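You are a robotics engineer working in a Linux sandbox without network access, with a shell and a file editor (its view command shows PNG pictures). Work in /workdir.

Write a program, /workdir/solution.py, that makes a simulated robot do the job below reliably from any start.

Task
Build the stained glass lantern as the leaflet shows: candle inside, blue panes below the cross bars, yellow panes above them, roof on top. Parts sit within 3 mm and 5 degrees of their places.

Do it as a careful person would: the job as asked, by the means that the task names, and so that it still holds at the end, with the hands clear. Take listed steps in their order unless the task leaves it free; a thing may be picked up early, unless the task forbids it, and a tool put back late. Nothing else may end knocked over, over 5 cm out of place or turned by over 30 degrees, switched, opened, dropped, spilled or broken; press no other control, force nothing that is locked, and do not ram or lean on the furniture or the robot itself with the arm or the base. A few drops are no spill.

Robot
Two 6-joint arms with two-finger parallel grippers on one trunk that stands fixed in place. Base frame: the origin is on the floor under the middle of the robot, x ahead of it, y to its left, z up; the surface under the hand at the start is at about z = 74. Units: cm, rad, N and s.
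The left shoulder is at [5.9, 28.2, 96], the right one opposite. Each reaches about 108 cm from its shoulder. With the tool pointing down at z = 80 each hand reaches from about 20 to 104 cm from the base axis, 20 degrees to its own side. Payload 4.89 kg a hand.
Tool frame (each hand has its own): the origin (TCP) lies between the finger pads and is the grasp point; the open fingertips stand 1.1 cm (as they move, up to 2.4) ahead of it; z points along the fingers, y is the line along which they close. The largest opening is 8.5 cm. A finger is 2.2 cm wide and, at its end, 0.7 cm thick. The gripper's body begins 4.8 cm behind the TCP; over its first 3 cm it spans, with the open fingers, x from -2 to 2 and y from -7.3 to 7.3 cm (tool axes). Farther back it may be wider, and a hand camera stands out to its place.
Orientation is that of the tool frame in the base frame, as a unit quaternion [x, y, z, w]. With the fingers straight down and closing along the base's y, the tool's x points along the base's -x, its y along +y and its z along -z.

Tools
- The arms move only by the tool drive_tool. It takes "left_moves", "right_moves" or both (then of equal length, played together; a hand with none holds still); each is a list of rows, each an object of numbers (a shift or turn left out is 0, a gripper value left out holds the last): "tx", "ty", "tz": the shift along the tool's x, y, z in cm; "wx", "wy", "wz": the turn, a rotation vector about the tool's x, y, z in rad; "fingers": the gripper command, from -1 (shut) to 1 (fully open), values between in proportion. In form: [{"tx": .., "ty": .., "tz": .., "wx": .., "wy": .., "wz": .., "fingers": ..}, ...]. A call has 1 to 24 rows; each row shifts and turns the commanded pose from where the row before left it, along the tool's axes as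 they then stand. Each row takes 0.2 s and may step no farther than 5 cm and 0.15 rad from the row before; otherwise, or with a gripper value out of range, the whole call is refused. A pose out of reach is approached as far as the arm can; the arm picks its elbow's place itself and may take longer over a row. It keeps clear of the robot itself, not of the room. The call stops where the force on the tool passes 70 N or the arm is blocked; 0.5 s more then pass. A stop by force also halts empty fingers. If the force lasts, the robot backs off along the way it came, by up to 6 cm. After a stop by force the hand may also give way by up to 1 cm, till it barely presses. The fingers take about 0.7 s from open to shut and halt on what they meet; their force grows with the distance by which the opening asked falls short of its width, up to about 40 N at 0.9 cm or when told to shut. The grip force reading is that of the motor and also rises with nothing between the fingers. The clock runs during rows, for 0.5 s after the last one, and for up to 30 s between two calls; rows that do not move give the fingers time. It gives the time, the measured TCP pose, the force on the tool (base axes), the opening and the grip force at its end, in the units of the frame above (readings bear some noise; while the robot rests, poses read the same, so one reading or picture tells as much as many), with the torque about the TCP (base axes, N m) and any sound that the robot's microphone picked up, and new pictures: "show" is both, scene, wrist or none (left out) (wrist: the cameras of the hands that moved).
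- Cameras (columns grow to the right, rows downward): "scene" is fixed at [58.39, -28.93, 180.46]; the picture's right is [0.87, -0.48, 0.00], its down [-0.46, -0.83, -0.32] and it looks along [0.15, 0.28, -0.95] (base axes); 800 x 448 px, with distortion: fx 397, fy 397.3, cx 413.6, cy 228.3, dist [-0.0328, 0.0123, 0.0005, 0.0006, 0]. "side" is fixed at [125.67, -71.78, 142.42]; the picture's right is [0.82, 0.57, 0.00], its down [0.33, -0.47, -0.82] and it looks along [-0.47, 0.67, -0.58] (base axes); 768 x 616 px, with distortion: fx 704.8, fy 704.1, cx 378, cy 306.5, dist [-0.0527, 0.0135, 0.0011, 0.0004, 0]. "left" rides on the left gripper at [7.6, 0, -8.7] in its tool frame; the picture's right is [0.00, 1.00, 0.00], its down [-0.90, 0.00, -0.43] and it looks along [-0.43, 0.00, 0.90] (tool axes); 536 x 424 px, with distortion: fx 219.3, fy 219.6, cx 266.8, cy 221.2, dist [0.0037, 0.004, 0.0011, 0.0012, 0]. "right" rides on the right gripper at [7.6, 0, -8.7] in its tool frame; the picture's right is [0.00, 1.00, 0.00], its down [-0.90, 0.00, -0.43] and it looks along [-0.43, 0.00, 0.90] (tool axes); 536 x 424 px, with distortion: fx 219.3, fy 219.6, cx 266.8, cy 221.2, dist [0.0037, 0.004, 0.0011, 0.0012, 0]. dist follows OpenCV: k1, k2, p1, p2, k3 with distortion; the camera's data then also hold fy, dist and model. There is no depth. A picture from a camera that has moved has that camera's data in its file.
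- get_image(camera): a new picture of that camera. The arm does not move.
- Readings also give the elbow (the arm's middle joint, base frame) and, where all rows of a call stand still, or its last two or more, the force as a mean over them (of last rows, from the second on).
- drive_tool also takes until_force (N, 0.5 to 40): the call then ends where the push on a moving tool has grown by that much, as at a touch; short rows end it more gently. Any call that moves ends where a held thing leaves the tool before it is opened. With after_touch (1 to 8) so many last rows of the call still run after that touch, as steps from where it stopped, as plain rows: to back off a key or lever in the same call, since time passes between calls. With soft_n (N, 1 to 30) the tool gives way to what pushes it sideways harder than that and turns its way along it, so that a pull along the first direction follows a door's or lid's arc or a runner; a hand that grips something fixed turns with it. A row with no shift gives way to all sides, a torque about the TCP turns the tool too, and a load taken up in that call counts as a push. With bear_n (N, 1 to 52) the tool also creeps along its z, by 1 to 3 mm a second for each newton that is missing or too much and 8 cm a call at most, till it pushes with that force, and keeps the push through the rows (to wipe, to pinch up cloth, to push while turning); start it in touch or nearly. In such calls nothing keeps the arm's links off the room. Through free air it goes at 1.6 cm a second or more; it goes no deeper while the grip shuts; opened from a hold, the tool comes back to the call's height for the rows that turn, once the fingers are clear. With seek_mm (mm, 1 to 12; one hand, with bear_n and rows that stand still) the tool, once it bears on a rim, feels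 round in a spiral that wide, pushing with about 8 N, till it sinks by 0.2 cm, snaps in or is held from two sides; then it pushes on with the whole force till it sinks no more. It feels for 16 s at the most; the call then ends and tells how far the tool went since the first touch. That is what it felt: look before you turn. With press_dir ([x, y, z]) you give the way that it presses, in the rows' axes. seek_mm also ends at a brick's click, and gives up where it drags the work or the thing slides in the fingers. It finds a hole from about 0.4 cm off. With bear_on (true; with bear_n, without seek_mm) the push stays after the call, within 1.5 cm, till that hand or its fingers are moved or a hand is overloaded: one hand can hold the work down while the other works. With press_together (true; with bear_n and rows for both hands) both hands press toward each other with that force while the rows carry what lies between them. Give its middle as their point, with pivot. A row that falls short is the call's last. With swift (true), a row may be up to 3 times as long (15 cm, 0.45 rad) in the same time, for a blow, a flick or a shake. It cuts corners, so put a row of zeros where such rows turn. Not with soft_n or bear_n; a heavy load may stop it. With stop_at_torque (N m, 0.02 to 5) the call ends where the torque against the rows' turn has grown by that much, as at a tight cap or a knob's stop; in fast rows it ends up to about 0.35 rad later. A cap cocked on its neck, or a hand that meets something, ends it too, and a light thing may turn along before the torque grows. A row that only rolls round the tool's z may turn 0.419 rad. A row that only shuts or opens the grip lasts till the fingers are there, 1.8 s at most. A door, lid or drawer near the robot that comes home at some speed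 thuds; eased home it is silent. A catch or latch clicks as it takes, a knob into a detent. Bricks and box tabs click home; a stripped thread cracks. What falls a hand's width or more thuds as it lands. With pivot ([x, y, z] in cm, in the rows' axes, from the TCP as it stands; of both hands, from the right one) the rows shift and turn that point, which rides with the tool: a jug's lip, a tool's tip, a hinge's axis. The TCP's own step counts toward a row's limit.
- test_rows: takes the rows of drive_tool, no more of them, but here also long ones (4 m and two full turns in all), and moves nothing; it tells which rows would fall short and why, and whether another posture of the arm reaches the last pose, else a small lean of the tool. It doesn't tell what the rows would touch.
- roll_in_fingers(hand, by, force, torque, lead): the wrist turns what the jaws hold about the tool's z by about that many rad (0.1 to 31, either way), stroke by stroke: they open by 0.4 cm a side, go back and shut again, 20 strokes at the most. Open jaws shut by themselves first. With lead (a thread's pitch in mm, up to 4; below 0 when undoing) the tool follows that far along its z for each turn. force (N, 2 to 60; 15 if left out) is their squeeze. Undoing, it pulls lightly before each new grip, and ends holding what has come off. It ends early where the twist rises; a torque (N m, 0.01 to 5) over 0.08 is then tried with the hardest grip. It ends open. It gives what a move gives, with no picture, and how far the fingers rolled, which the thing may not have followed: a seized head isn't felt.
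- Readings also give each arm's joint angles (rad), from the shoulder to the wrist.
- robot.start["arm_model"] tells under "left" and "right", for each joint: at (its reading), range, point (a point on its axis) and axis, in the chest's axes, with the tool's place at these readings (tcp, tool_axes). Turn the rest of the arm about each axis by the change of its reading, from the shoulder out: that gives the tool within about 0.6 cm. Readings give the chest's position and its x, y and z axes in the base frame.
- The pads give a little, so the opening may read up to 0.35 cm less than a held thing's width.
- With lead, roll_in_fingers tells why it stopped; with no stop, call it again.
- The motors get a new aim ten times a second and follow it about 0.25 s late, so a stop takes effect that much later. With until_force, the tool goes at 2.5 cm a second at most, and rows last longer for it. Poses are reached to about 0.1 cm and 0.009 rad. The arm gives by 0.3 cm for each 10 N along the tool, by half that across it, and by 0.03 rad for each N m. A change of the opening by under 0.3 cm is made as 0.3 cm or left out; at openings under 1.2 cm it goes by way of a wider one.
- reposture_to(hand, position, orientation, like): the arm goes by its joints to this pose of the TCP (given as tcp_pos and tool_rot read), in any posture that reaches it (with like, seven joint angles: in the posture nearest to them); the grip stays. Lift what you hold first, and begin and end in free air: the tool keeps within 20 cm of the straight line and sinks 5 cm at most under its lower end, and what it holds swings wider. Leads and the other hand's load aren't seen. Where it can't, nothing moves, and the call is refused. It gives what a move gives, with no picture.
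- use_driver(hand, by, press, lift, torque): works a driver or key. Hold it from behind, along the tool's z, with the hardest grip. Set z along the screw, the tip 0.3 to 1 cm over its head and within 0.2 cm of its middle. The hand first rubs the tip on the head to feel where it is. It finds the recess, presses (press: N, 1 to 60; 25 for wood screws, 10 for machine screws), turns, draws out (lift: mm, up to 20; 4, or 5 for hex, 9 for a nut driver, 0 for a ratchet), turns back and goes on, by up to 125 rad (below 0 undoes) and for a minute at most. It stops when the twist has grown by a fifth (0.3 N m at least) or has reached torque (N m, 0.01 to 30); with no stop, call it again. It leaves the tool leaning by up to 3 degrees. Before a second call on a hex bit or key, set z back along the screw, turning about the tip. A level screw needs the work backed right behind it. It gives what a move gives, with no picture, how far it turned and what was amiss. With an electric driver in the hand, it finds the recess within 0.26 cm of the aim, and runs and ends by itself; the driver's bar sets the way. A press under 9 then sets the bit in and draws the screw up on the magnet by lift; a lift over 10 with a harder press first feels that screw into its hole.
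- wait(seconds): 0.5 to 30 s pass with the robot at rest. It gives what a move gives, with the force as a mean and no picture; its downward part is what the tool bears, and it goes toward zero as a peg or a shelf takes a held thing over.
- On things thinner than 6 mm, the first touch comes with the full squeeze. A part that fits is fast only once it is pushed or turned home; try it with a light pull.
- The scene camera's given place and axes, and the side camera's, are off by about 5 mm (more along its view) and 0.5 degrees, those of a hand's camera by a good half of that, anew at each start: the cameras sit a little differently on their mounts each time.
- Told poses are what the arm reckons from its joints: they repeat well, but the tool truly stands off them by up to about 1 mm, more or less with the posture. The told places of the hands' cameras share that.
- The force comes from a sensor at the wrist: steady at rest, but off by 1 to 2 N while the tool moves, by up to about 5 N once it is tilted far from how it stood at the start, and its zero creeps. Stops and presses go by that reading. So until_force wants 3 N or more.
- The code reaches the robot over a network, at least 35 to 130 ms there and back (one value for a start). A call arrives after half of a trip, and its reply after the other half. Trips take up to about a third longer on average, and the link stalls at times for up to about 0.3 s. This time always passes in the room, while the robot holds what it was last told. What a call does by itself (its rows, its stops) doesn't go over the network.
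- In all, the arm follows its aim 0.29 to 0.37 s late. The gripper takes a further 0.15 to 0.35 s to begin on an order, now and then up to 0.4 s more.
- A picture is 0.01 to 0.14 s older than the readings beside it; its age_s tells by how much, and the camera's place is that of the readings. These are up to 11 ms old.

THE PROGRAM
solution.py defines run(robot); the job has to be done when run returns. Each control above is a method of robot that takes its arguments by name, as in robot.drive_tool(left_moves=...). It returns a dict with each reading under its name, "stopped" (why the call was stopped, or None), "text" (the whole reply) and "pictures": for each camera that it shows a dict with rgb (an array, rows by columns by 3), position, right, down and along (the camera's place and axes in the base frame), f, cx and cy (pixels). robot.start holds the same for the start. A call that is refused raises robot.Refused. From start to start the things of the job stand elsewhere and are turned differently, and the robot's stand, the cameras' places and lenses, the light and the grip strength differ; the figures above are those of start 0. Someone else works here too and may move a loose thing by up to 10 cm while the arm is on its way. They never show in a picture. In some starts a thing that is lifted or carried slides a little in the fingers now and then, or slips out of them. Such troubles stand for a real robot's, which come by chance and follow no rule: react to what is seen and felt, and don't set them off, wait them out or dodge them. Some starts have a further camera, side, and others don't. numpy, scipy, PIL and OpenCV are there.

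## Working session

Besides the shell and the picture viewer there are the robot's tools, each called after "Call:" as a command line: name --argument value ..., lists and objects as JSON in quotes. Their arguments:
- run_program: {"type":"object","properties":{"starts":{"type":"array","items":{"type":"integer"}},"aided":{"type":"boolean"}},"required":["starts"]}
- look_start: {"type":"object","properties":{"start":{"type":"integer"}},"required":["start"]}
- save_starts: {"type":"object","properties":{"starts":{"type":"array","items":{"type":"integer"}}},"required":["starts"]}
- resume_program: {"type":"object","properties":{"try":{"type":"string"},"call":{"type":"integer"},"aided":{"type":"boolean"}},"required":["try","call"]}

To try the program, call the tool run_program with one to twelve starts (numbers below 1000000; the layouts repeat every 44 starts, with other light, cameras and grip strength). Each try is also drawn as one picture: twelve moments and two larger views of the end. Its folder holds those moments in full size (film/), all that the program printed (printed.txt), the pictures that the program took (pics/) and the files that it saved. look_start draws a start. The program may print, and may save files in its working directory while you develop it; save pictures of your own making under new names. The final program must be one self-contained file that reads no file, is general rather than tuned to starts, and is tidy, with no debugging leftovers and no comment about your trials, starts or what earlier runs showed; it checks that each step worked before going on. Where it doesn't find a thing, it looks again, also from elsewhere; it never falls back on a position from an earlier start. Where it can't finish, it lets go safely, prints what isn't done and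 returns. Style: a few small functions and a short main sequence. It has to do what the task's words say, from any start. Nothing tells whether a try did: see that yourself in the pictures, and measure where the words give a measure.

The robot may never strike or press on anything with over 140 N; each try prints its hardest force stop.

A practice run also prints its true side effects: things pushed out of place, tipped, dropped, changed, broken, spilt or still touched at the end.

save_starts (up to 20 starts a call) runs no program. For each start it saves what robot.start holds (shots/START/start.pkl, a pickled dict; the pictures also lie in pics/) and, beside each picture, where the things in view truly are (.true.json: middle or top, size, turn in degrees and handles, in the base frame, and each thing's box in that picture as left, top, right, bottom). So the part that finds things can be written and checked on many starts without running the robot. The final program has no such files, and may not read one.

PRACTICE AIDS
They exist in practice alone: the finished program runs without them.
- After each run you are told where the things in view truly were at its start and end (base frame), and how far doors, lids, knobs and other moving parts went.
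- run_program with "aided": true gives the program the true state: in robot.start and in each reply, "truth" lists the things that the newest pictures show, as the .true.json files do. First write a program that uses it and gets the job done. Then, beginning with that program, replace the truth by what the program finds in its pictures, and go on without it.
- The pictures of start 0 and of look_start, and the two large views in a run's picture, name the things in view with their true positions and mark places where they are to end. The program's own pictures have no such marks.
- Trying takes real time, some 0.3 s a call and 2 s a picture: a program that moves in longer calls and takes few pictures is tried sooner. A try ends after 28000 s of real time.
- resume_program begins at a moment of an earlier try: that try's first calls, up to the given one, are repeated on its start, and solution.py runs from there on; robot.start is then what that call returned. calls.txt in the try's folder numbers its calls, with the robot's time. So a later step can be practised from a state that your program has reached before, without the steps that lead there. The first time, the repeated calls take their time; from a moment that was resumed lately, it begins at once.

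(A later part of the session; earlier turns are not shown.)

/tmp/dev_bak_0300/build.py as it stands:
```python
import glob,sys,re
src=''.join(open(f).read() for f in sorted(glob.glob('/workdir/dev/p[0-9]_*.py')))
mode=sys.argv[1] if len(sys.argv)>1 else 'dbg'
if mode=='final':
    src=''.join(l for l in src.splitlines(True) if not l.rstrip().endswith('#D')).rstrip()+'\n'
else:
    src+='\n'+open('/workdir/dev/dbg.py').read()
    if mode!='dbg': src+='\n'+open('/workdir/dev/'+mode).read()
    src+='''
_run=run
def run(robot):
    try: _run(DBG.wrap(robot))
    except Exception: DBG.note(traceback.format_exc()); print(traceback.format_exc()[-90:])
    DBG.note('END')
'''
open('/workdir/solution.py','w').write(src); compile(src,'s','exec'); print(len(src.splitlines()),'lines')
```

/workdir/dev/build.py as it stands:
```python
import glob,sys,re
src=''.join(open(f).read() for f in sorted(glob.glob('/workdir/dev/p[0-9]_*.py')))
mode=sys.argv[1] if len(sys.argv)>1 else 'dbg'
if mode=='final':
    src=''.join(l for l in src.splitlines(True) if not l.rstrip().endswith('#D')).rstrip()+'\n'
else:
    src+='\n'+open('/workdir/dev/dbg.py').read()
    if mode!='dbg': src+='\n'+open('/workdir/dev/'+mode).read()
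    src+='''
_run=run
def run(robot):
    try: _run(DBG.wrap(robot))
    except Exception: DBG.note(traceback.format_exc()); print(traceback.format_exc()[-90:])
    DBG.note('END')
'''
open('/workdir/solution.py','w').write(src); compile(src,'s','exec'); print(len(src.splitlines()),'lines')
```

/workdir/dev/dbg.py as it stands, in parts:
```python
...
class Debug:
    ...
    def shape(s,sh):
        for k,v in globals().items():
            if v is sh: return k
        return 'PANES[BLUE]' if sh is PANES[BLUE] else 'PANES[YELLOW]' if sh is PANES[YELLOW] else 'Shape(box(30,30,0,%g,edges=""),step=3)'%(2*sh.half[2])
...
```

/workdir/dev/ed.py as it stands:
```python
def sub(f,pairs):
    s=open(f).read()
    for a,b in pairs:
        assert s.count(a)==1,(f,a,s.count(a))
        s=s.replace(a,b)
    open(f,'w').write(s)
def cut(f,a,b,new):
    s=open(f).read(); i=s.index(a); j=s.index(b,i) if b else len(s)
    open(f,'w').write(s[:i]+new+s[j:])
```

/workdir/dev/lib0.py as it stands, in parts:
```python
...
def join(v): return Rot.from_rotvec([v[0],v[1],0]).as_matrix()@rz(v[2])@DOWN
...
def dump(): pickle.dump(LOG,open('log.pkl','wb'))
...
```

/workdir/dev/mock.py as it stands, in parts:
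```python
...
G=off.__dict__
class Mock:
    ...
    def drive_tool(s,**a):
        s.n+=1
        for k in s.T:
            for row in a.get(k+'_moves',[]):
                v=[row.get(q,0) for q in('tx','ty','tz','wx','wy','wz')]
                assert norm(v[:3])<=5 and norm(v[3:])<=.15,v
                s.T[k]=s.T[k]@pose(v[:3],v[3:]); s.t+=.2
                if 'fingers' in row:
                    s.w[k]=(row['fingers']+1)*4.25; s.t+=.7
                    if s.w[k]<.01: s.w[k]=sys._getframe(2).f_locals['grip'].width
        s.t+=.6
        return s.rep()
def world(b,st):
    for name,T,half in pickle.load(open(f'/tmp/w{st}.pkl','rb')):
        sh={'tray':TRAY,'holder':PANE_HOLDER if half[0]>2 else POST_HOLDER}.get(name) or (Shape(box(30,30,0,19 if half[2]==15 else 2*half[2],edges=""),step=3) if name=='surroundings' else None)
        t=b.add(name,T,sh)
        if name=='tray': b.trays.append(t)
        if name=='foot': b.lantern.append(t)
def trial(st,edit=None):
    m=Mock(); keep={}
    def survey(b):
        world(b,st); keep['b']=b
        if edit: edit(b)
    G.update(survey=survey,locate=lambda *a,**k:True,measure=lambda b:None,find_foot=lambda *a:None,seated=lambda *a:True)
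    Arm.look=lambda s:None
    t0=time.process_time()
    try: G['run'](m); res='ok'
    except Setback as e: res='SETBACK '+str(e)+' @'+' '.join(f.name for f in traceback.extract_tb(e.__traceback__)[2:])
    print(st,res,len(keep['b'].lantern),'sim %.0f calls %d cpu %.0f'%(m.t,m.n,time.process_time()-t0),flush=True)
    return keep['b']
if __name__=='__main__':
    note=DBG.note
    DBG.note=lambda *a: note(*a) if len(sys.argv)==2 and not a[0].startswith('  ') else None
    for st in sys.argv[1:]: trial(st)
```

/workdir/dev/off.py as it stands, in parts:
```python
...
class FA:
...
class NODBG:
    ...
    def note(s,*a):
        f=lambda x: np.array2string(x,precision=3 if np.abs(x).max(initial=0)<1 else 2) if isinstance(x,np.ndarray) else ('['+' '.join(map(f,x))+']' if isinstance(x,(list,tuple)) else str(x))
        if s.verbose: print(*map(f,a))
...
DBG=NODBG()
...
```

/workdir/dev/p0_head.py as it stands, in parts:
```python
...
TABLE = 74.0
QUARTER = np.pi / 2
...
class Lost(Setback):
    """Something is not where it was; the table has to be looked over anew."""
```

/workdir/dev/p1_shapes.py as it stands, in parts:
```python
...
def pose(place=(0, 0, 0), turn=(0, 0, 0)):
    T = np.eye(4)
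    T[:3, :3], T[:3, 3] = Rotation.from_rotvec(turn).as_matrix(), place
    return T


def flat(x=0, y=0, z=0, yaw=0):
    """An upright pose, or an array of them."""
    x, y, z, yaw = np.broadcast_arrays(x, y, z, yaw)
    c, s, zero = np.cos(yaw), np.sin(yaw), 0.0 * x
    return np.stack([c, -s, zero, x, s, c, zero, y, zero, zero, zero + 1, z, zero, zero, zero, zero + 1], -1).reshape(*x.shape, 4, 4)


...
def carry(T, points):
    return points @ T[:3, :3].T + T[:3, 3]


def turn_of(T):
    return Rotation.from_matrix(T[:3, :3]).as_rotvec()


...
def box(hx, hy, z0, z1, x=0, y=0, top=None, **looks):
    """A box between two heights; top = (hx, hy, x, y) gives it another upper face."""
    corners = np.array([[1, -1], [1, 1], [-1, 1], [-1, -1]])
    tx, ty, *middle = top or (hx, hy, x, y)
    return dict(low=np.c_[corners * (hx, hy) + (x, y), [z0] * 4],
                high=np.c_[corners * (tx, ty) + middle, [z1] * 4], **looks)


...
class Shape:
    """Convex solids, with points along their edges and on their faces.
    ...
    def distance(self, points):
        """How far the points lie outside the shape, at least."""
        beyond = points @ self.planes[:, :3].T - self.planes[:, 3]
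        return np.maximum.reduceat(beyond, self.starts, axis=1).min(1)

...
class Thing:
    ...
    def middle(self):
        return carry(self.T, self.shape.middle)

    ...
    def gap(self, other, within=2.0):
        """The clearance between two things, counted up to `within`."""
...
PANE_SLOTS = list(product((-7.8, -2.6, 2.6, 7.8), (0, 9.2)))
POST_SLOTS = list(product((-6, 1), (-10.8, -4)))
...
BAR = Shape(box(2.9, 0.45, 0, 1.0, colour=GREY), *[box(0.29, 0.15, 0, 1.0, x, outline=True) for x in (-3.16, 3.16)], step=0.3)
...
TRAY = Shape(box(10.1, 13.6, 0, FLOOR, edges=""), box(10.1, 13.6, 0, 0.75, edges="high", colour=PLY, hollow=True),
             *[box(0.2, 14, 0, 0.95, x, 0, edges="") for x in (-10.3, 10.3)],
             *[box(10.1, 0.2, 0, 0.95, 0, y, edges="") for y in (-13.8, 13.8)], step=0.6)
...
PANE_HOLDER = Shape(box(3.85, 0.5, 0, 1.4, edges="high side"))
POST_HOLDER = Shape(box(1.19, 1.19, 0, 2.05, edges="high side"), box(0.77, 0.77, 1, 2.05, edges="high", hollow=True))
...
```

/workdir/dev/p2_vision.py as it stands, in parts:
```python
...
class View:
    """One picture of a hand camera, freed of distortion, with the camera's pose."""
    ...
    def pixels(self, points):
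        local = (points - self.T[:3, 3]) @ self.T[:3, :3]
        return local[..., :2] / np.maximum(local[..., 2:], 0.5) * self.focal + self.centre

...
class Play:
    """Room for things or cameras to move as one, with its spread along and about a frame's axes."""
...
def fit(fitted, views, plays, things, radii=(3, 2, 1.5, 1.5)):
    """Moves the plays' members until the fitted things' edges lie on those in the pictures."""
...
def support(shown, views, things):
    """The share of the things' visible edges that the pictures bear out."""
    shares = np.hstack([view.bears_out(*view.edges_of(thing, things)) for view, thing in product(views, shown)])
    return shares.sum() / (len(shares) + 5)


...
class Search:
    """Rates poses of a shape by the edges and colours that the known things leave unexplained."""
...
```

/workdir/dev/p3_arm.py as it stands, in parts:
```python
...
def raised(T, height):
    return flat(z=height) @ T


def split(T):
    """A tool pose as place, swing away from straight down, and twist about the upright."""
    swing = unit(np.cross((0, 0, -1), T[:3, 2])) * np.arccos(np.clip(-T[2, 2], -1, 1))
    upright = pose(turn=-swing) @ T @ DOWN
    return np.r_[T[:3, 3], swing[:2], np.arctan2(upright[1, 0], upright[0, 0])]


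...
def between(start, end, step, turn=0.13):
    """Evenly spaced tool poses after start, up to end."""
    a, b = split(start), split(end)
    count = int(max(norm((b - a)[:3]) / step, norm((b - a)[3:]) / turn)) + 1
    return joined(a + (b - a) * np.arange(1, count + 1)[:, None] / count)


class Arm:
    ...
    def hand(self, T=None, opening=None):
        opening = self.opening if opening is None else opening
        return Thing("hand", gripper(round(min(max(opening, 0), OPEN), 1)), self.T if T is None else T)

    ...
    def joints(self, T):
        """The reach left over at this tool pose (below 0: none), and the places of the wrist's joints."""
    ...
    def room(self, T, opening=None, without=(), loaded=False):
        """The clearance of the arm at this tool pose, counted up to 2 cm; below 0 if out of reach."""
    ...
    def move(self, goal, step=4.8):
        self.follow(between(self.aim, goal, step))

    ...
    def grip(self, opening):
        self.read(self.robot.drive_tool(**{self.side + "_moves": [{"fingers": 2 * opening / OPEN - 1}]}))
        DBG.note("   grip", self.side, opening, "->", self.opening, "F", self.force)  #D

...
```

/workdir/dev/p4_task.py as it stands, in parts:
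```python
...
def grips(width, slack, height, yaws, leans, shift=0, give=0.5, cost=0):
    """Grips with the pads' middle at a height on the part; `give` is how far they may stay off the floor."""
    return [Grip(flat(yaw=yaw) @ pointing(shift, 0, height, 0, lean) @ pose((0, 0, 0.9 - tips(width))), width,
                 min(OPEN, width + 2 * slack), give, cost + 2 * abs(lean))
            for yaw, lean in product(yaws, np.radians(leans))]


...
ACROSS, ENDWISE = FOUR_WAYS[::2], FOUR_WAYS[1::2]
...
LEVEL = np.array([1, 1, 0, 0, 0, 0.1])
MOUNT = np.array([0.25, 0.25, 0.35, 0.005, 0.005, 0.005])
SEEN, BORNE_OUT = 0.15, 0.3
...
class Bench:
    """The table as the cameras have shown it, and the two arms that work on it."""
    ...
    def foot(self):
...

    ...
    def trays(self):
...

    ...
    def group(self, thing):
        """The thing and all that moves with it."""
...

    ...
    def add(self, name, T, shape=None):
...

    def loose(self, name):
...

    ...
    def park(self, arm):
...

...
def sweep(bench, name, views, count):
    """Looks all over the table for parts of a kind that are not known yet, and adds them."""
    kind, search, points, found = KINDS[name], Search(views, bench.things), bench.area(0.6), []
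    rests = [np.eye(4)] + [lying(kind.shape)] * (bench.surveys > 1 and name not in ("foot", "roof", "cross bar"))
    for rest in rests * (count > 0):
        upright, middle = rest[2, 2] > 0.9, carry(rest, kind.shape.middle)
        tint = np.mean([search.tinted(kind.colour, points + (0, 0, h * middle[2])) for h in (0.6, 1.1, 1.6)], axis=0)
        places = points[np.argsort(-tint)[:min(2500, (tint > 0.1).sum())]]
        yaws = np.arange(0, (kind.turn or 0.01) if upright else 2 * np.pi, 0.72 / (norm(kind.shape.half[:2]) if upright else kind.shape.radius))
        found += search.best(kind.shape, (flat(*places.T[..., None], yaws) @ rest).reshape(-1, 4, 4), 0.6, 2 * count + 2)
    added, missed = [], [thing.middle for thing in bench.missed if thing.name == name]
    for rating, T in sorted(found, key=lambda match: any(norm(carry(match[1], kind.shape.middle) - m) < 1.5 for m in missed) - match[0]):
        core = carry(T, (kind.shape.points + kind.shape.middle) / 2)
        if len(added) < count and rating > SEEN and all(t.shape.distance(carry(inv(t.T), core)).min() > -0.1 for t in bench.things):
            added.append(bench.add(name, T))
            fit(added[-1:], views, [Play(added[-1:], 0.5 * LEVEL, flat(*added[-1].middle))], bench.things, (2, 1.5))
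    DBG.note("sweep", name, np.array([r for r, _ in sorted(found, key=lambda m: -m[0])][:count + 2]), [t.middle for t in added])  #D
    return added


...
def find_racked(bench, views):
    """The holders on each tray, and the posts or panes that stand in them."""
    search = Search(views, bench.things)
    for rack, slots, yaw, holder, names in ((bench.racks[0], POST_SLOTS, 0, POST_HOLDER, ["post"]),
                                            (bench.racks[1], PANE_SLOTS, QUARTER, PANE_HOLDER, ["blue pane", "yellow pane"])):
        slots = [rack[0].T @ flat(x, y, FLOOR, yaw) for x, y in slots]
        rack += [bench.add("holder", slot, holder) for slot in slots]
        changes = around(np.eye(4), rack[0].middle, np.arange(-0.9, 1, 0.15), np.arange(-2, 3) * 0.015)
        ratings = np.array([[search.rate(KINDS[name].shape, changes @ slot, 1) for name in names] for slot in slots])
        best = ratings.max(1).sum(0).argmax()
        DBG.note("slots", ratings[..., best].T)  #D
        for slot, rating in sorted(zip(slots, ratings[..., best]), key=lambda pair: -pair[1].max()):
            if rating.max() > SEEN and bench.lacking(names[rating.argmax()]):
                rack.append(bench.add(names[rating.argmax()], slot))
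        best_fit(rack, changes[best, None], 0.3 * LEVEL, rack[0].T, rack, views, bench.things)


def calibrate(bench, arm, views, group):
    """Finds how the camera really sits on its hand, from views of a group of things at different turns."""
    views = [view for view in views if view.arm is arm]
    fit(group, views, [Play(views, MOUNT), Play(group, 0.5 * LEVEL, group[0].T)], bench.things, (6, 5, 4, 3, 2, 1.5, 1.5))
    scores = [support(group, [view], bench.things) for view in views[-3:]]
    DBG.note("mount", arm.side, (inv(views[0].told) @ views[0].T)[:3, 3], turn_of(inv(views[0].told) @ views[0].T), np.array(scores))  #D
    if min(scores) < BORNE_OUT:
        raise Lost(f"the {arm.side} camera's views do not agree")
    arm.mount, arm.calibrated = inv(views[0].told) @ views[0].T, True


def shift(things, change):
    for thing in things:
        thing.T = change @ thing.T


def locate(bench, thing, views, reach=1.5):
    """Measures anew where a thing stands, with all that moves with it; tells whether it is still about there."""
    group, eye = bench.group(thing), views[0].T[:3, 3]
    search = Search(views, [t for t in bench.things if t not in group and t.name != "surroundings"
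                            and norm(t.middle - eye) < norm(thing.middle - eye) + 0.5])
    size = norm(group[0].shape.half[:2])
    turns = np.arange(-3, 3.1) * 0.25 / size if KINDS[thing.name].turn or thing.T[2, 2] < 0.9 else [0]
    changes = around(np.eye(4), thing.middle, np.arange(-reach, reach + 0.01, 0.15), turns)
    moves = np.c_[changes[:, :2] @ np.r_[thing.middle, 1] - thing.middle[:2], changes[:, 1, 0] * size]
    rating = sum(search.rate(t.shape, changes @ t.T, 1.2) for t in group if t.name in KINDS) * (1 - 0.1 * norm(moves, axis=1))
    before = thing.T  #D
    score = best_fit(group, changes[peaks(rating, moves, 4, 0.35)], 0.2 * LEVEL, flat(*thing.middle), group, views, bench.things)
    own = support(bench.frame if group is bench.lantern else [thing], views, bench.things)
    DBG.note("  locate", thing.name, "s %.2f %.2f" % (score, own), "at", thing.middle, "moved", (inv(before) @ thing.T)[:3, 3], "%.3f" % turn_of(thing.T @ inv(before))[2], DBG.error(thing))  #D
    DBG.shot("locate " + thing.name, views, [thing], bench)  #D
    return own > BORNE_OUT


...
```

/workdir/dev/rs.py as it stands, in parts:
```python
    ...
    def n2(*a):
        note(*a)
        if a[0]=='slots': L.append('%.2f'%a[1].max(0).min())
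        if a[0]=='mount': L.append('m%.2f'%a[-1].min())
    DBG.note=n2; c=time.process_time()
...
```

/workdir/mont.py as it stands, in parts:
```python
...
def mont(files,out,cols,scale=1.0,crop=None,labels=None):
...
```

View /tmp/a.png

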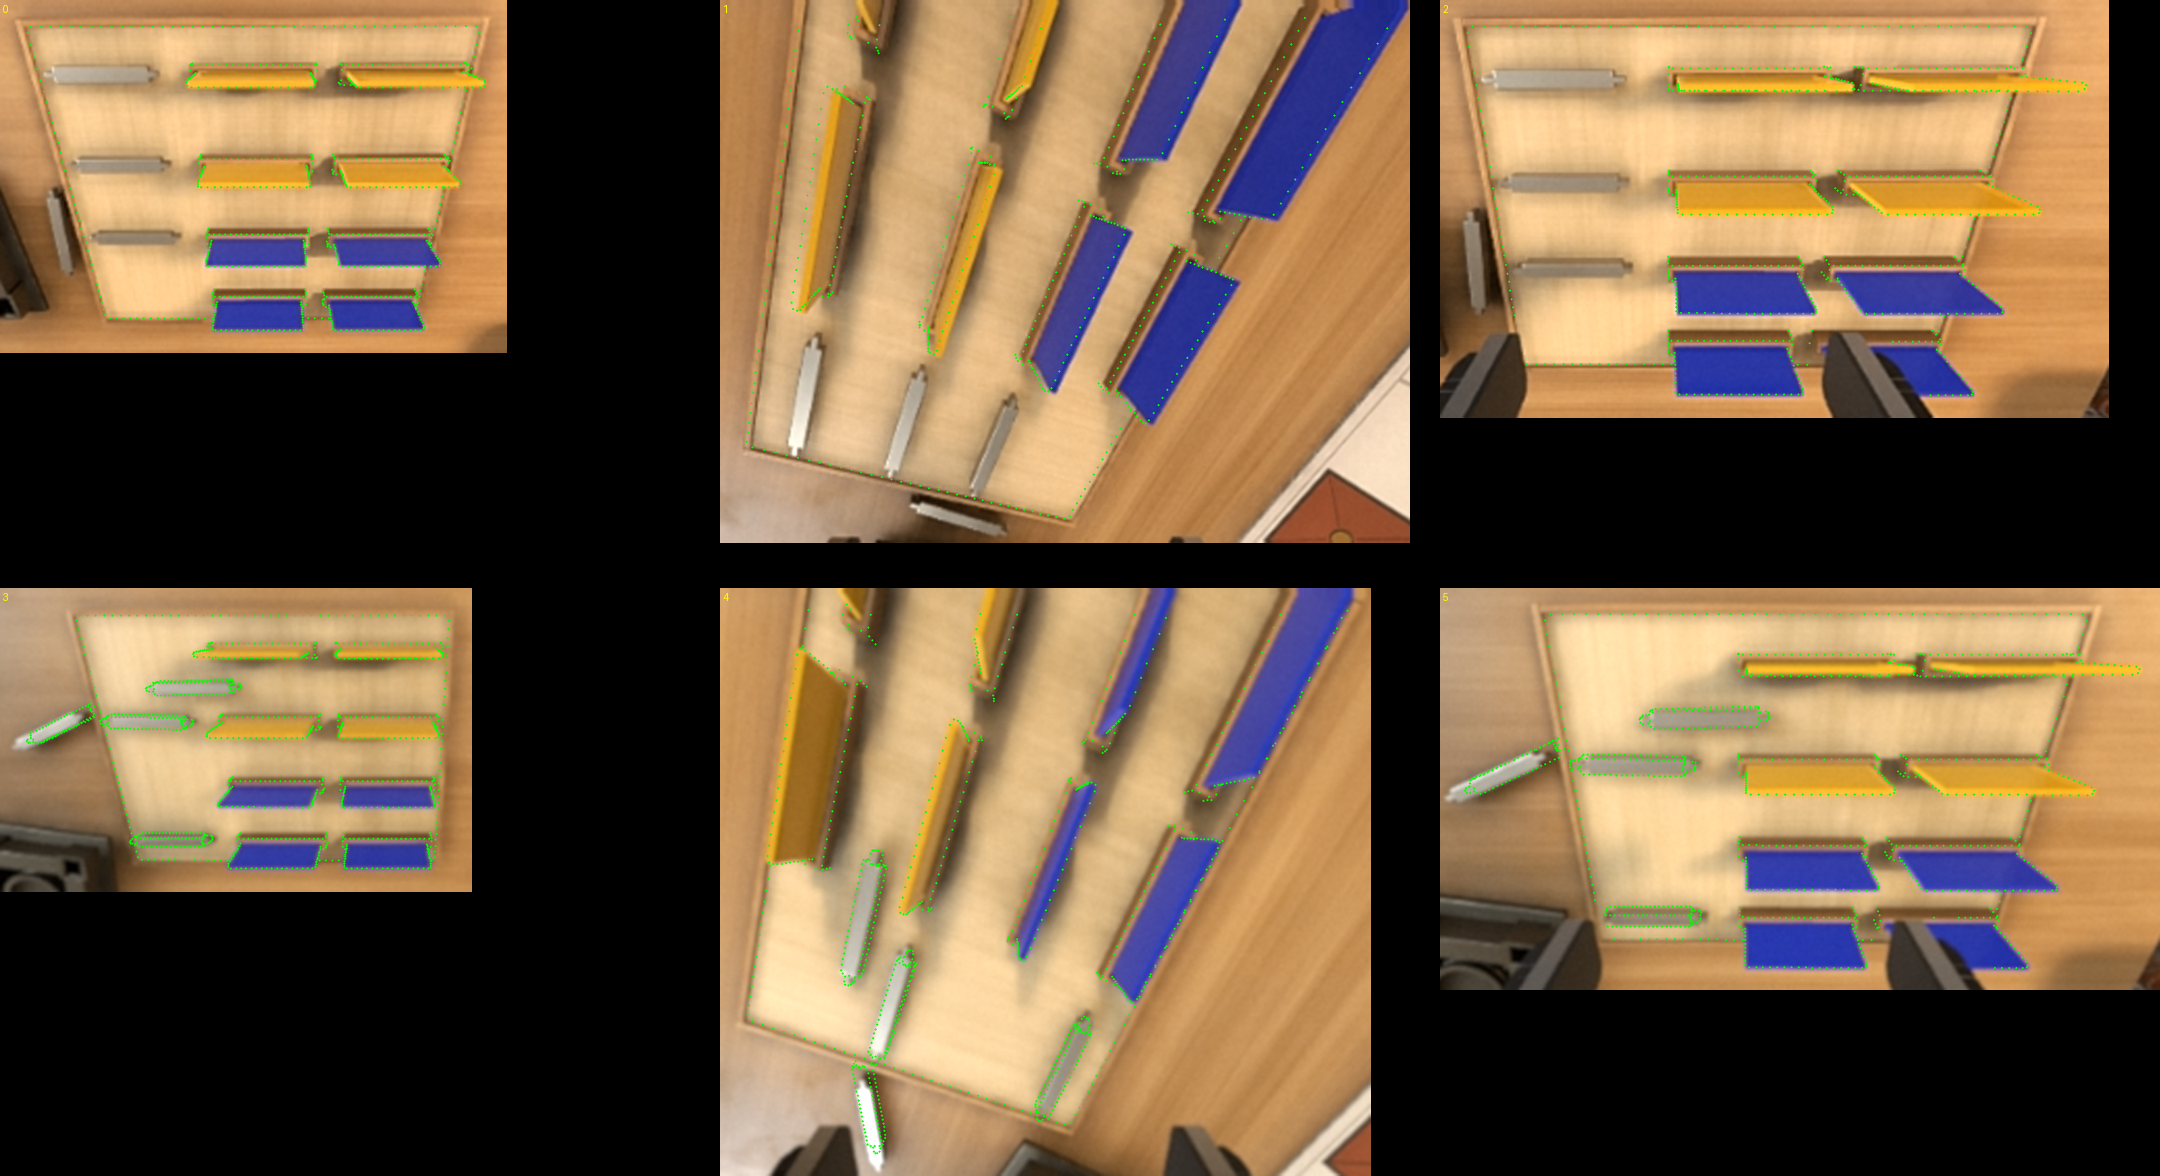

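```bash
cd /workdir/dev; python - <<'E'
from ed import *
f='p4_task.py'
cut(f,'def calibrate','def shift','''def calibrate(bench, arm, views, group):
    """Finds how the camera really sits on its hand, from views of a group of things at different turns."""
    views, before, results = [view for view in views if view.arm is arm], group[0].T, []
    for offset in np.vstack([np.zeros(3), np.diag((0.4, 0.4, 0.6)), -np.diag((0.4, 0.4, 0.6))]):
        shift(group, before @ inv(group[0].T))
        for view in views:
            view.T = view.told @ pose(offset)
        fit(group, views, [Play(views, MOUNT), Play(group, 0.5 * LEVEL, group[0].T)], bench.things, (6, 5, 4, 3, 2, 1.5, 1.5))
        results.append((min(support(group, [view], bench.things) for view in views[-3:]), inv(views[0].told) @ views[0].T, group[0].T))
    score, mount, after = max(results, key=lambda result: result[0])
    DBG.note("mount", arm.side, mount[:3, 3], turn_of(mount), np.array([r[0] for r in results]))  #D
    if score < BORNE_OUT:
        raise Lost(f"the {arm.side} camera's views do not agree")
    shift(group, after @ inv(group[0].T))
    arm.mount, arm.calibrated = mount, True
    for view in views:
        view.T = view.told @ mount


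''')
sub(f,[('''            fit(added[-1:], views, [Play(added[-1:], 0.5 * LEVEL, flat(*added[-1].middle))], bench.things, (2, 1.5))
''','''            locate(bench, added[-1], views)
'''),('''    search = Search(views, [t for t in bench.things if t not in group and t.name != "surroundings"
                            and norm(t.middle - eye) < norm(thing.middle - eye) + 0.5])
''','''    search = Search(views, [t for t in bench.things if t not in group and t.name != "surroundings"
                            and norm(t.middle - eye) < norm(thing.middle - eye) + 0.5])
'''),
("np.arange(-0.9, 1, 0.15), np.arange(-2, 3) * 0.015)","np.arange(-1.2, 1.3, 0.2), np.arange(-3, 4) * 0.015)"),
("if rating.max() > SEEN and bench.lacking","if rating.max() > 0.7 * SEEN and bench.lacking"),
])
E
sed -i "s/L.append('m%.2f'%a\[-1\].min())/L.append('m%.2f,%d'%(a[-1].max(),(a[-1]>a[-1].max()-.04).sum()))/" rs.py
(python rs.py 008_start{0,1,2,3,4,5} 010_start{12,13,0} >/tmp/o1.txt &  python rs.py 008_start{6,7,8,9,10,11} 010_start{15,2,5} >/tmp/o2.txt; wait) 2>&1 | tail -20; cat /tmp/o1.txt /tmp/o2.txt; python rs.py 010_start15 | grep mount; grep -n "cross bar" /workdir/runs/010_start8/out.txt | cut -c1-170 | sed -n '4,24p'
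```

```text
008_start0 foot 0.17 sleeve 0.27 candle 0.24 post 0.39 pane 0.05 bar 0.19 37 0.20 0.34 m0.58,6 m0.59,6 cpu 25
008_start1 foot 0.07 sleeve 0.08 candle 0.16 post 0.38 pane 0.15 bar 0.07 37 0.18 0.35 m0.55,7 m0.55,7 cpu 24
008_start2 foot 0.08 sleeve 0.13 candle 0.08 post 0.13 pane 0.07 bar 0.06 37 0.18 0.53 m0.53,7 m0.58,7 cpu 24
008_start3 foot 0.15 sleeve 0.08 candle 0.10 post 0.50 pane 0.11 bar 0.16 37 0.18 0.17 m0.52,7 m0.57,6 cpu 24
008_start4 foot 0.07 sleeve 0.13 candle 0.11 post 0.09 pane 0.05 bar 0.05 37 0.20 0.41 m0.56,7 m0.57,7 cpu 23
008_start5 foot 0.09 sleeve 0.12 candle 0.13 post 0.16 pane 0.09 bar 0.13 37 0.17 0.37 m0.54,7 m0.57,7 cpu 23
010_start12 foot 0.10 sleeve 0.20 candle 0.20 post 0.30 pane 0.11 bar 0.12 37 0.20 0.34 m0.55,7 m0.59,5 cpu 22
010_start13 foot 0.10 sleeve 0.12 candle 0.12 post 0.24 pane 0.08 bar 0.11 37 0.17 0.36 m0.55,7 m0.59,7 cpu 22
010_start0 foot 0.16 sleeve 0.24 candle 0.22 post 0.11 pane 0.06 bar 0.17 37 0.19 0.45 m0.59,6 m0.61,7 cpu 22
008_start6 foot 0.07 sleeve 0.11 candle 0.17 post 0.13 pane 0.07 bar 0.24 37 0.19 0.41 m0.52,7 m0.59,7 cpu 25
008_start7 foot 0.11 sleeve 0.14 candle 0.17 post 0.13 pane 0.05 bar 0.14 37 0.21 0.29 m0.53,7 m0.57,7 cpu 25
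008_start8 foot 0.04 sleeve 0.05 candle 0.07 post 0.12 pane 0.10 bar 0.02 37 0.23 0.30 m0.58,4 m0.58,7 cpu 25
008_start9 foot 0.07 sleeve 0.19 candle 0.20 post 0.05 pane 0.19 bar 0.76 37 0.19 0.32 m0.56,7 m0.59,7 cpu 24
008_start10 foot 0.15 sleeve 0.20 candle 0.21 post 0.18 pane 0.10 bar 0.16 37 0.18 0.39 m0.57,7 m0.62,7 cpu 24
008_start11 foot 0.13 sleeve 0.07 candle 0.12 post 0.10 pane 0.06 bar 0.08 37 0.21 0.35 m0.60,7 m0.60,6 cpu 23
010_start15 foot 0.03 sleeve 0.05 candle 0.10 post 0.05 pane 0.07 bar 0.04 37 0.20 0.27 m0.59,3 m0.52,6 cpu 22
010_start2 foot 0.09 sleeve 0.15 candle 0.08 post 0.12 pane 0.08 bar 0.05 37 0.17 0.52 m0.52,7 m0.58,7 cpu 21
010_start5 foot 0.08 sleeve 0.12 candle 0.13 post 0.19 pane 0.12 bar 0.11 37 0.18 0.36 m0.53,7 m0.55,7 cpu 22
mount left [-0.166 -0.182 -0.888] [ 0.001 -0.004  0.   ] [0.229 0.259 0.189 0.237 0.589 0.59  0.589]
mount right [-0.146  0.138  0.126] [-0.    -0.002 -0.001] [0.521 0.146 0.522 0.521 0.521 0.52  0.521]
24:38 54s c10   locate cross bar r 0.41 0.56 at [ 79.66 -19.85  74.5 ] moved [-0.053 -0.016 -0.   ] -0.003 [ERR [ 0.461  0.05  -0.   ]]
368:434 777s c58 install cross bar [ 74.2  -11.86  75.1 ] to [3.8 0.  8.6]
370:438 785s c59   locate cross bar r 0.32 0.36 at [ 74.19 -12.14  75.1 ] moved [-0.279  0.013 -0.   ] -0.006 
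378:448 805s c61   measure cross bar s 0.38 [0.399 0.    0.123] [-0.094]  [ERR [-0.491  0.599  0.   ]]
381:450 809s c61   lowered cross bar left 7.37 of 7.20 [0 0] 4 [ 0.1 -0.2  0.8]
383:451 810s c61   lowered cross bar left 7.38 of 7.20 [0 0] 8 [-0.5  0.3  1.2]
386:454 814s c61   lowered cross bar left 7.32 of 7.20 [0 0] 4 [-0.3 -0.4  0.8]
388:455 816s c61   lowered cross bar left 7.32 of 7.20 [0 0] 8 [0.2 0.1 0.6]
391:458 820s c61   lowered cross bar left 7.39 of 7.20 [0.2 0] 4 [0.3 0.1 0.3]
393:459 822s c61   lowered cross bar left 7.38 of 7.20 [0.2 0] 8 [0.  0.1 1.5]
398:463 823s c62   measure cross bar s 0.42 [-0.185 -0.003 -0.269] [0.138]  [ERR [-0.552  0.066  0.   ]]
401:465 827s c62   lowered cross bar left 7.59 of 7.20 [0 0] 4 [ 0.4 -0.1  1.1]
403:466 829s c62   lowered cross bar left 7.55 of 7.20 [0 0] 8 [ 0.3 -0.1  1.2]
405:467 832s c62   lowered cross bar left 7.37 of 7.20 [0 0] 16 [ 0.5 -0.3  2. ]
408:471 837s c62   lowered cross bar left 7.40 of 7.20 [-0.2 0] 4 [0.6 0.1 1.3]
410:472 838s c62   lowered cross bar left 7.37 of 7.20 [-0.2 0] 8 [0.8 0.4 0.9]
413:475 842s c62   lowered cross bar left 7.29 of 7.20 [0 0.2] 4 [ 0.6 -0.3  0.6]
415:476 844s c62   lowered cross bar left 7.30 of 7.20 [0 0.2] 8 [0.6 0.  1.1]
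420:480 846s c63   measure cross bar s 0.39 [0.346 0.001 0.381] [-0.041]  [ERR [-0.873  0.191  0.   ]]
423:483 852s c63   lowered cross bar left 7.07 of 7.20 [0 0] 4 [0.9 0.  0.8]
425:484 853s c63   lowered cross bar left 7.02 of 7.20 [0 0] 8 [ 0.4 -0.2  1.1]
```

```bash
cd /workdir/dev; mkdir -p worlds; cp /tmp/w[0-9]*.pkl worlds/; cat > mkw.py <<'E'
from off import *
rel=[]
for f in glob.glob('worlds/w*.pkl'):
    w=pickle.load(open(f,'rb')); tr=[T for n,T,h in w if n=='tray'][0]; rel.append(inv(tr)@[T for n,T,h in w if n=='roof'][0])
print(np.array([[*r[:3,3],turn_of(r)[2]] for r in rel]).round(1).tolist())
for st in range(40):
    if os.path.exists(f'worlds/w{st}.pkl'): continue
    T={}
    for f in glob.glob(f'/workdir/shots/{st}/pics/*.true.json'):
        for t in json.load(open(f))['things']: T[(t['name'],tuple(t['centre']))]=t
    T=list(T.values()); w=[]; get=lambda n:[t for t in T if n in t['name']]
    def tray(items,slots):
        yaw=np.radians((items[0]['yaw']+45)%90-45); C=np.array([t['centre'][:2] for t in items]); S=carry(flat(yaw=yaw),np.c_[slots,[0]*len(slots)])[:,:2]
        o=min((C[0]-s for s in S),key=lambda o:norm(C[:,None]-o-S,axis=2).min(1).sum()); return flat(*o,TABLE,yaw)
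    R,L=tray(get('post'),POST_SLOTS),tray(get('pane'),PANE_SLOTS)
    w+=[('tray',R,TRAY.half),('tray',L,TRAY.half),('roof',R@flat(3.9,6.8,.6),0)]
    for x,y,h in ((L[0,3]+35,L[1,3]+55,19),(R[0,3]+14,R[1,3]-56,16),(L[0,3]+58,L[1,3]-10,35)): w.append(('surroundings',flat(x,y,TABLE),np.array([30,30,h/2])))
    for x,y in POST_SLOTS: w+=[('holder',R@flat(x,y,.6),POST_HOLDER.half),('post',R@flat(x,y,.6),0)]
    for x,y in PANE_SLOTS: w+=[('holder',L@flat(x,y,.6,QUARTER),PANE_HOLDER.half),('blue pane' if x>0 else 'yellow pane',L@flat(x,y,.6,QUARTER),0)]
    for k,n in (('foot','foot'),('sleeve','sleeve'),('battery','candle'),('bar','cross bar')):
        for t in get(k): w.append((n,flat(*t['centre'][:2],t['foot_top_z'][0],np.radians(t['yaw'])),0))
    th=[Thing(n,BAR,X) for n,X,_ in w if n=='cross bar']
    for x in (-7.8,-2.6,2.6,7.8):
        c=Thing('b',BAR,L@flat(x,-9.4,.6,QUARTER))
        if len(th)<4 and min(map(c.gap,th))>1: th.append(c); w.append(('cross bar',c.T,0))
    pickle.dump(w,open(f'worlds/w{st}.pkl','wb')); print(st,len(w),end='; ')
E
python mkw.py; python - <<'E'
from ed import *
f='mock.py'
cut(f,'def world','if __name__','''def world(b,st):
    W=pickle.load(open(f'/workdir/dev/worlds/w{st}.pkl','rb'))
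    for name,T,half in W:
        sh=TRAY if name=='tray' else (PANE_HOLDER if half[0]>2 else POST_HOLDER) if name=='holder' else Shape(box(30,30,0,19 if half[2]==15 else 2*half[2],edges=""),step=3) if name=='surroundings' else None
        t=b.add(name,T,sh)
        if name=='tray': b.racks.append([t])
        if name=='foot': b.lantern.append(t)
        if name=='post' or 'pane' in name: b.racks[name!='post'].append(t)
def trial(st,edit=None):
    m=Mock(); keep={}; m.Refused=KeyboardInterrupt
    def survey(b):
        if not keep:
            world(b,st); keep['b']=b
            if edit: edit(b)
        b.sure=True
    def persist(b,step,*a):
        if not b.sure: survey(b)
        try: step(b,*a)
        except Setback as e: keep['e']='SETBACK '+str(e)+' @'+' '.join(f.name for f in traceback.extract_tb(e.__traceback__)[1:]); raise
    def press(b):
        arm,part=b.right,b.lantern[-1]; arm.grip(max(0,arm.width-1.4)); top=next(T for T in between(arm.aim,raised(arm.aim,-9),0.04) if arm.hand(T).gap(part)<0)
        if arm.room(top,without=[part,b.left])<.1 or abs(arm.hand(top).bottom-part.top+1.8*(part.name=='candle'))>.4: keep['p']=keep.get('p','')+' press %s %.2f %.2f'%(part.name,arm.room(top,without=[part,b.left]),arm.hand(top).bottom-part.top)
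        arm.move(raised(top,max(t.top for t in b.lantern)-part.top+3),2)
    def count(f):
        def g(*a): keep[f.__name__]=keep.get(f.__name__,0)+1; return f(*a)
        return g
    G.update(survey=survey,persist=persist,locate=lambda *a,**k:True,measure=lambda b:None,foot_views=lambda *a:None,press_home=press,print=lambda *a:0,**{f.__name__:count(f) for f in ORIG})
    Arm.look=lambda s:None
    t0=time.process_time()
    G['run'](m); del G['print']
    print(st,keep.get('e','ok'),len(keep['b'].lantern),'sim %.0f calls %d cpu %.0f'%(m.t,m.n,time.process_time()-t0),*[keep.get(f.__name__,0) for f in ORIG],keep.get('p',''),flush=True)
    return keep['b']
ORIG=[hand_over,set_down]
''')
sub(f,[("if s.w[k]<.01: s.w[k]=sys._getframe(2).f_locals['grip'].width","if s.w[k]<.01 and 'grip' in sys._getframe(2).f_locals: s.w[k]=sys._getframe(2).f_locals['grip'].width"),
("DBG.note=lambda *a: note(*a) if len(sys.argv)==2 and not a[0].startswith('  ') else None","DBG.note=lambda *a: sys.stdout.write(' '.join(map(str,a))+'\\n') if len(sys.argv)==2 and not a[0].startswith('  ') else None")])
E
time python mock.py 0
```

```text
[[3.7, 6.9, 0.6, 0.0], [3.8, 7.3, 0.6, 0.0], [4.0, 6.7, 0.6, 1.6], [4.2, 7.0, 0.6, -0.0], [3.8, 7.2, 0.6, 0.0], [4.1, 7.0, 0.6, 1.6], [4.1, 7.2, 0.6, -0.0], [4.2, 7.1, 0.6, -0.0], [2.9, 4.9, 0.6, 1.4], [4.2, 7.0, 0.6, -0.0], [4.0, 7.0, 0.6, 0.0], [3.9, 7.0, 0.6, -0.0], [4.0, 7.1, 0.6, 0.0], [4.0, 7.2, 0.6, -0.0], [4.1, 5.7, 0.6, -0.1]]
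14 37; 16 37; 17 37; 18 37; 19 37; 20 37; 21 37; 22 37; 23 37; 24 37; 25 37; 26 37; 27 37; 28 37; 29 37; 30 37; 31 37; 32 37; 33 37; 34 37; 35 37; 36 37; 37 37; 38 37; 39 37;  drag [ 88.26  -12.382  75.6  ] to [ 81.26  -12.382  74.   ] turn [0.] right 9
install sleeve [ 70.62  -24.258  76.   ] to [0.  0.  2.6]
install candle [ 71.951 -34.065  77.8  ] to [0. 0. 3.]
install post [ 72.061 -38.671  82.1  ] to [-3.8 -3.8  0.8]
install post [ 72.223 -45.469  82.1  ] to [ 3.8 -3.8  0.8]
install post [ 79.059 -38.504  82.1  ] to [-3.8  3.8  0.8]
install post [ 79.221 -45.302  82.1  ] to [3.8 3.8 0.8]
install blue pane [79.614 12.5   77.3  ] to [ 0.  -3.8  3.2]
install blue pane [79.647 21.7   77.3  ] by left
 hand over blue pane to right at [72.014  5.168 81.696] None
install blue pane [84.847 21.681 77.3  ] by left
 hand over blue pane to right at [72.014  5.168 81.696] None
install blue pane [84.814 12.481 77.3  ] by right
 hand over blue pane to left at [76.927  6.686 83.491] None
 hand over blue pane to right at [72.014  6.446 83.636] None
install cross bar [69.098  3.035 75.1  ] to [ 0.  -3.8  8.6]
install cross bar [77.203  4.642 75.1  ] to [-3.8  0.   8.6]
install cross bar [84.756  3.03  75.1  ] to [3.8 0.  8.6]
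 restage cross bar [82.294 -2.83  74.5  ] by right to [80.014  0.971 74.6  ] [0.]
install cross bar [80.014  0.971 75.1  ] to [0.  3.8 8.6]
install yellow pane [69.214 12.537 77.3  ] to [ 0.  -3.8  9.6]
install yellow pane [74.414 12.518 77.3  ] to [-3.8  0.   9.6]
install yellow pane [69.247 21.737 77.3  ] to [3.8 0.  9.6]
install yellow pane [74.447 21.718 77.3  ] to [0.  3.8 9.6]
install roof [ 82.011 -27.45   77.75 ] to [ 0.    0.   14.65]
0 ok 20 sim 856 calls 412 cpu 33 4 1 
real	0m33.168s
user	0m33.266s
sys	0m0.036s
```

```bash
cd /workdir/dev; python build.py; (nohup python mock.py $(seq 1 20) > /tmp/m1.txt 2>&1 &) ; (nohup python mock.py $(seq 21 39) > /tmp/m2.txt 2>&1 &); sleep 240; cat /tmp/m1.txt /tmp/m2.txt
```

```text
1482 lines
1 ok 20 sim 829 calls 403 cpu 31 4 1 
2 SETBACK no hand can bring a blue pane @install fetch pass_on 10 sim 427 calls 209 cpu 13 3 1 
3 SETBACK no hand can bring a blue pane @install fetch pass_on 10 sim 403 calls 193 cpu 13 3 0 
4 ok 20 sim 797 calls 391 cpu 26 2 2 
5 SETBACK no hand can bring a blue pane @install fetch pass_on 10 sim 432 calls 209 cpu 17 4 0 
6 SETBACK no hand can bring a blue pane @install fetch pass_on 10 sim 400 calls 191 cpu 11 3 0 
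7 SETBACK no hand can bring a blue pane @install fetch pass_on 8 sim 303 calls 154 cpu 12 2 0 
8 SETBACK no hand can bring a blue pane @install fetch pass_on 10 sim 443 calls 220 cpu 14 4 1 
9 SETBACK no hand can bring a blue pane @install fetch pass_on 10 sim 403 calls 198 cpu 14 3 0 
10 SETBACK no hand can bring a blue pane @install fetch pass_on 9 sim 366 calls 183 cpu 13 3 0 
11 SETBACK no hand can bring a blue pane @install fetch pass_on 10 sim 389 calls 191 cpu 12 2 0 
12 SETBACK no hand can bring a blue pane @install fetch pass_on 8 sim 294 calls 144 cpu 12 1 0 
13 SETBACK no hand can bring a blue pane @install fetch pass_on 10 sim 406 calls 201 cpu 15 3 0 
14 SETBACK no hand can bring a blue pane @install fetch pass_on 10 sim 392 calls 191 cpu 15 3 0 
15 SETBACK no hand can bring a blue pane @install fetch pass_on 7 sim 223 calls 113 cpu 7 0 0 
21 SETBACK no hand can bring a blue pane @install fetch pass_on 9 sim 376 calls 184 cpu 13 3 0 
22 SETBACK no hand can bring a blue pane @install fetch pass_on 10 sim 403 calls 194 cpu 15 3 0 
23 SETBACK no hand can bring a blue pane @install fetch pass_on 8 sim 313 calls 159 cpu 18 1 1 
24 SETBACK no hand can bring a blue pane @install fetch pass_on 10 sim 435 calls 213 cpu 16 4 0 
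25 ok 20 sim 772 calls 377 cpu 28 2 0 
26 ok 20 sim 829 calls 400 cpu 29 4 0 
27 ok 20 sim 836 calls 402 cpu 28 4 0 
28 SETBACK no hand can bring a blue pane @install fetch pass_on 10 sim 415 calls 201 cpu 13 3 0 
29 SETBACK no hand can bring a blue pane @install fetch pass_on 10 sim 434 calls 219 cpu 28 4 1 
30 SETBACK no hand can bring a blue pane @install fetch pass_on 10 sim 415 calls 207 cpu 15 4 0 
31 SETBACK no hand can bring a blue pane @install fetch pass_on 8 sim 289 calls 144 cpu 9 1 0 
32 SETBACK no hand can bring a blue pane @install fetch pass_on 10 sim 406 calls 200 cpu 16 3 0 
33 SETBACK no hand can bring a blue pane @install fetch pass_on 10 sim 418 calls 207 cpu 11 4 0 
```

```bash
cd /workdir/dev; pkill -f mock.py; cat > g2.py <<'E'
from mock import *
def why(arm,T,op,part):
    sp,J=arm.joints(T)
    if sp<.8: return 'reach%.0f'%sp
    h=arm.hand(T,op); L=[(h.gap(t),t.name) for t in arm.things if t is not part]+[(t.shape.distance(carry(inv(t.T),J)).min()-6.5,'J'+t.name) for t in arm.things if t.shape.half[2]>4]+[(J[:,2].min()-TABLE-8,'Jlow')]
    g,n=min(L); return 'ok' if g>.08 else '%s%.1f'%(n[:8],g)
for st in sys.argv[1:]:
    b=Bench(Mock()); world(b,st); b.park(b.right); print(st,b.trays[1].T[:2,3],b.foot.T[:2,3])
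    for p in b.loose('blue pane'):
        print('  ',p.middle[:2].round(0),[why(b.left,p.T@g.T,g.opening,p) for g in grips(.3,.75,4.3,ACROSS,(-25,-35,-45,-55),-2.7)])
print([split(p.T@g.T)[3:] for g in grips(.3,.75,4.3,ACROSS,(-45,),-2.7)])
E
python g2.py 2 7 15; cat g1.py
```

```text
2 [76.928  7.526] [ 89.747 -14.718]
   [80. 17.] ['ok', 'ok', 'ok', 'ok', 'ok', 'surround-0.4', 'Jsurroun-2.4', 'Jsurroun-3.5']
   [85.  8.] ['reach-0', 'reach-3', 'reach-5', 'reach-7', 'ok', 'ok', 'Jsurroun-2.3', 'Jsurroun-5.2']
   [85. 17.] ['ok', 'ok', 'reach0', 'reach-2', 'surround-2.1', 'surround-3.4', 'surround-3.9', 'Jsurroun-5.9']
   [80.  8.] ['ok', 'ok', 'reach-1', 'reach-3', 'ok', 'ok', 'Jsurroun-2.3', 'Jsurroun-3.5']
7 [82.319  6.729] [ 91.198 -16.468]
   [85. 16.] ['ok', 'ok', 'reach-0', 'reach-2', 'ok', 'surround-0.4', 'Jsurroun-2.4', 'Jsurroun-4.3']
   [90. 16.] ['reach-1', 'reach-3', 'reach-5', 'reach-7', 'surround-1.7', 'surround-2.9', 'surround-3.7', 'Jsurroun-5.9']
   [85.  7.] ['reach-1', 'reach-3', 'reach-6', 'reach-8', 'ok', 'ok', 'Jsurroun-1.9', 'Jsurroun-4.2']
   [90.  7.] ['reach-5', 'reach-8', 'reach-10', 'reach-12', 'ok', 'ok', 'Jsurroun-1.8', 'Jsurroun-4.7']
15 [86.981 12.552] [ 90.891 -12.076]
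   [90. 13.] ['reach-2', 'reach-4', 'reach-6', 'reach-8', 'ok', 'ok', 'Jsurroun-2.1', 'Jsurroun-4.3']
   [95. 13.] ['reach-7', 'reach-9', 'reach-11', 'reach-13', 'ok', 'ok', 'Jsurroun-2.1', 'Jsurroun-5.0']
   [95. 22.] ['reach-3', 'reach-5', 'reach-6', 'reach-8', 'surround-1.9', 'surround-3.2', 'surround-4.0', 'Jsurroun-5.9']
   [90. 22.] ['ok', 'reach0', 'reach-1', 'reach-3', 'ok', 'surround-0.5', 'Jsurroun-2.4', 'Jsurroun-4.4']
[array([ 0.785, -0.002,  1.569]), array([-0.785,  0.002, -1.573])]
from off import *
pane=Thing('p',PANES[BLUE],np.eye(4))
def H(g,o,back=0): return Thing('h',gripper(o),g.T@pose((0,0,-back)))
print(grips(.3,.75,4.3,[0],[45],2.6)[0].T)
for lean in (30,38,45,52,60):
  for shift,h in ((2.4,4.3),(2.7,4.3),(3.0,4.3),(2.7,3.8),(3.0,3.8),(2.7,3.3),(3.0,3.3)):
    row=[]
    for yaw,sg in ((0,-1),(0,1)):   # giver: camera outside / inside
      g1=grips(.3,.75,h,[yaw],[sg*lean],sg*shift)[0]
      for y2 in (0,np.pi):
        for s2 in (0,.6):
          g2=grips(.3,.75,4.3,[y2],[0],-sg*s2*(1 if y2==0 else -1))[0]
          row.append(min(min(H(g1,.3).gap(H(g2,1.8,b)),H(g1,1.8,b).gap(H(g2,.3))) for b in (0,1,3)))
    print(lean,shift,h,np.array(row).round(1))
```

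```bash
cd /workdir/dev; cat > v10.py <<'E'
from off import *
ims=[];labs=[]
for st in range(int(sys.argv[1]),int(sys.argv[2])):
    w=pickle.load(open(f'worlds/w{st}.pkl','rb')); L=[T for n,T,h in w if n=='tray'][1][:2,3]
    pic=pickle.load(open(f'/workdir/shots/{st}/start.pkl','rb'))['pictures']['left']
    v=View(pic,FA('left'),[]); s=5
    X,Y=np.meshgrid(np.arange(40,-20,-1/s),np.arange(60,-10,-1/s),indexing='ij')
    uv=v.pixels(np.dstack([X+L[0],Y+L[1],0*X+TABLE])).astype(np.float32)
    im=cv2.remap(v.rgb,uv[...,0],uv[...,1],cv2.INTER_LINEAR).astype(np.uint8)
    pic=pickle.load(open(f'/workdir/shots/{st}/start.pkl','rb'))['pictures']['scene']; v=View(pic,FA('left'),[])
    uv=v.pixels(np.dstack([X+L[0],Y+L[1],0*X+TABLE])).astype(np.float32)
    im=cv2.remap(v.rgb,uv[...,0],uv[...,1],cv2.INTER_CUBIC).clip(0,255).astype(np.uint8)
    cv2.rectangle(im,(-1,-1),(35*s,35*s),(0,255,0),1); ims.append(im); labs.append(f'{st} {L.round(0)}')
mont(ims,'/tmp/a.png',8,.7,labels=labs)
E
python v10.py 0 40
```

```text
(no output)
```

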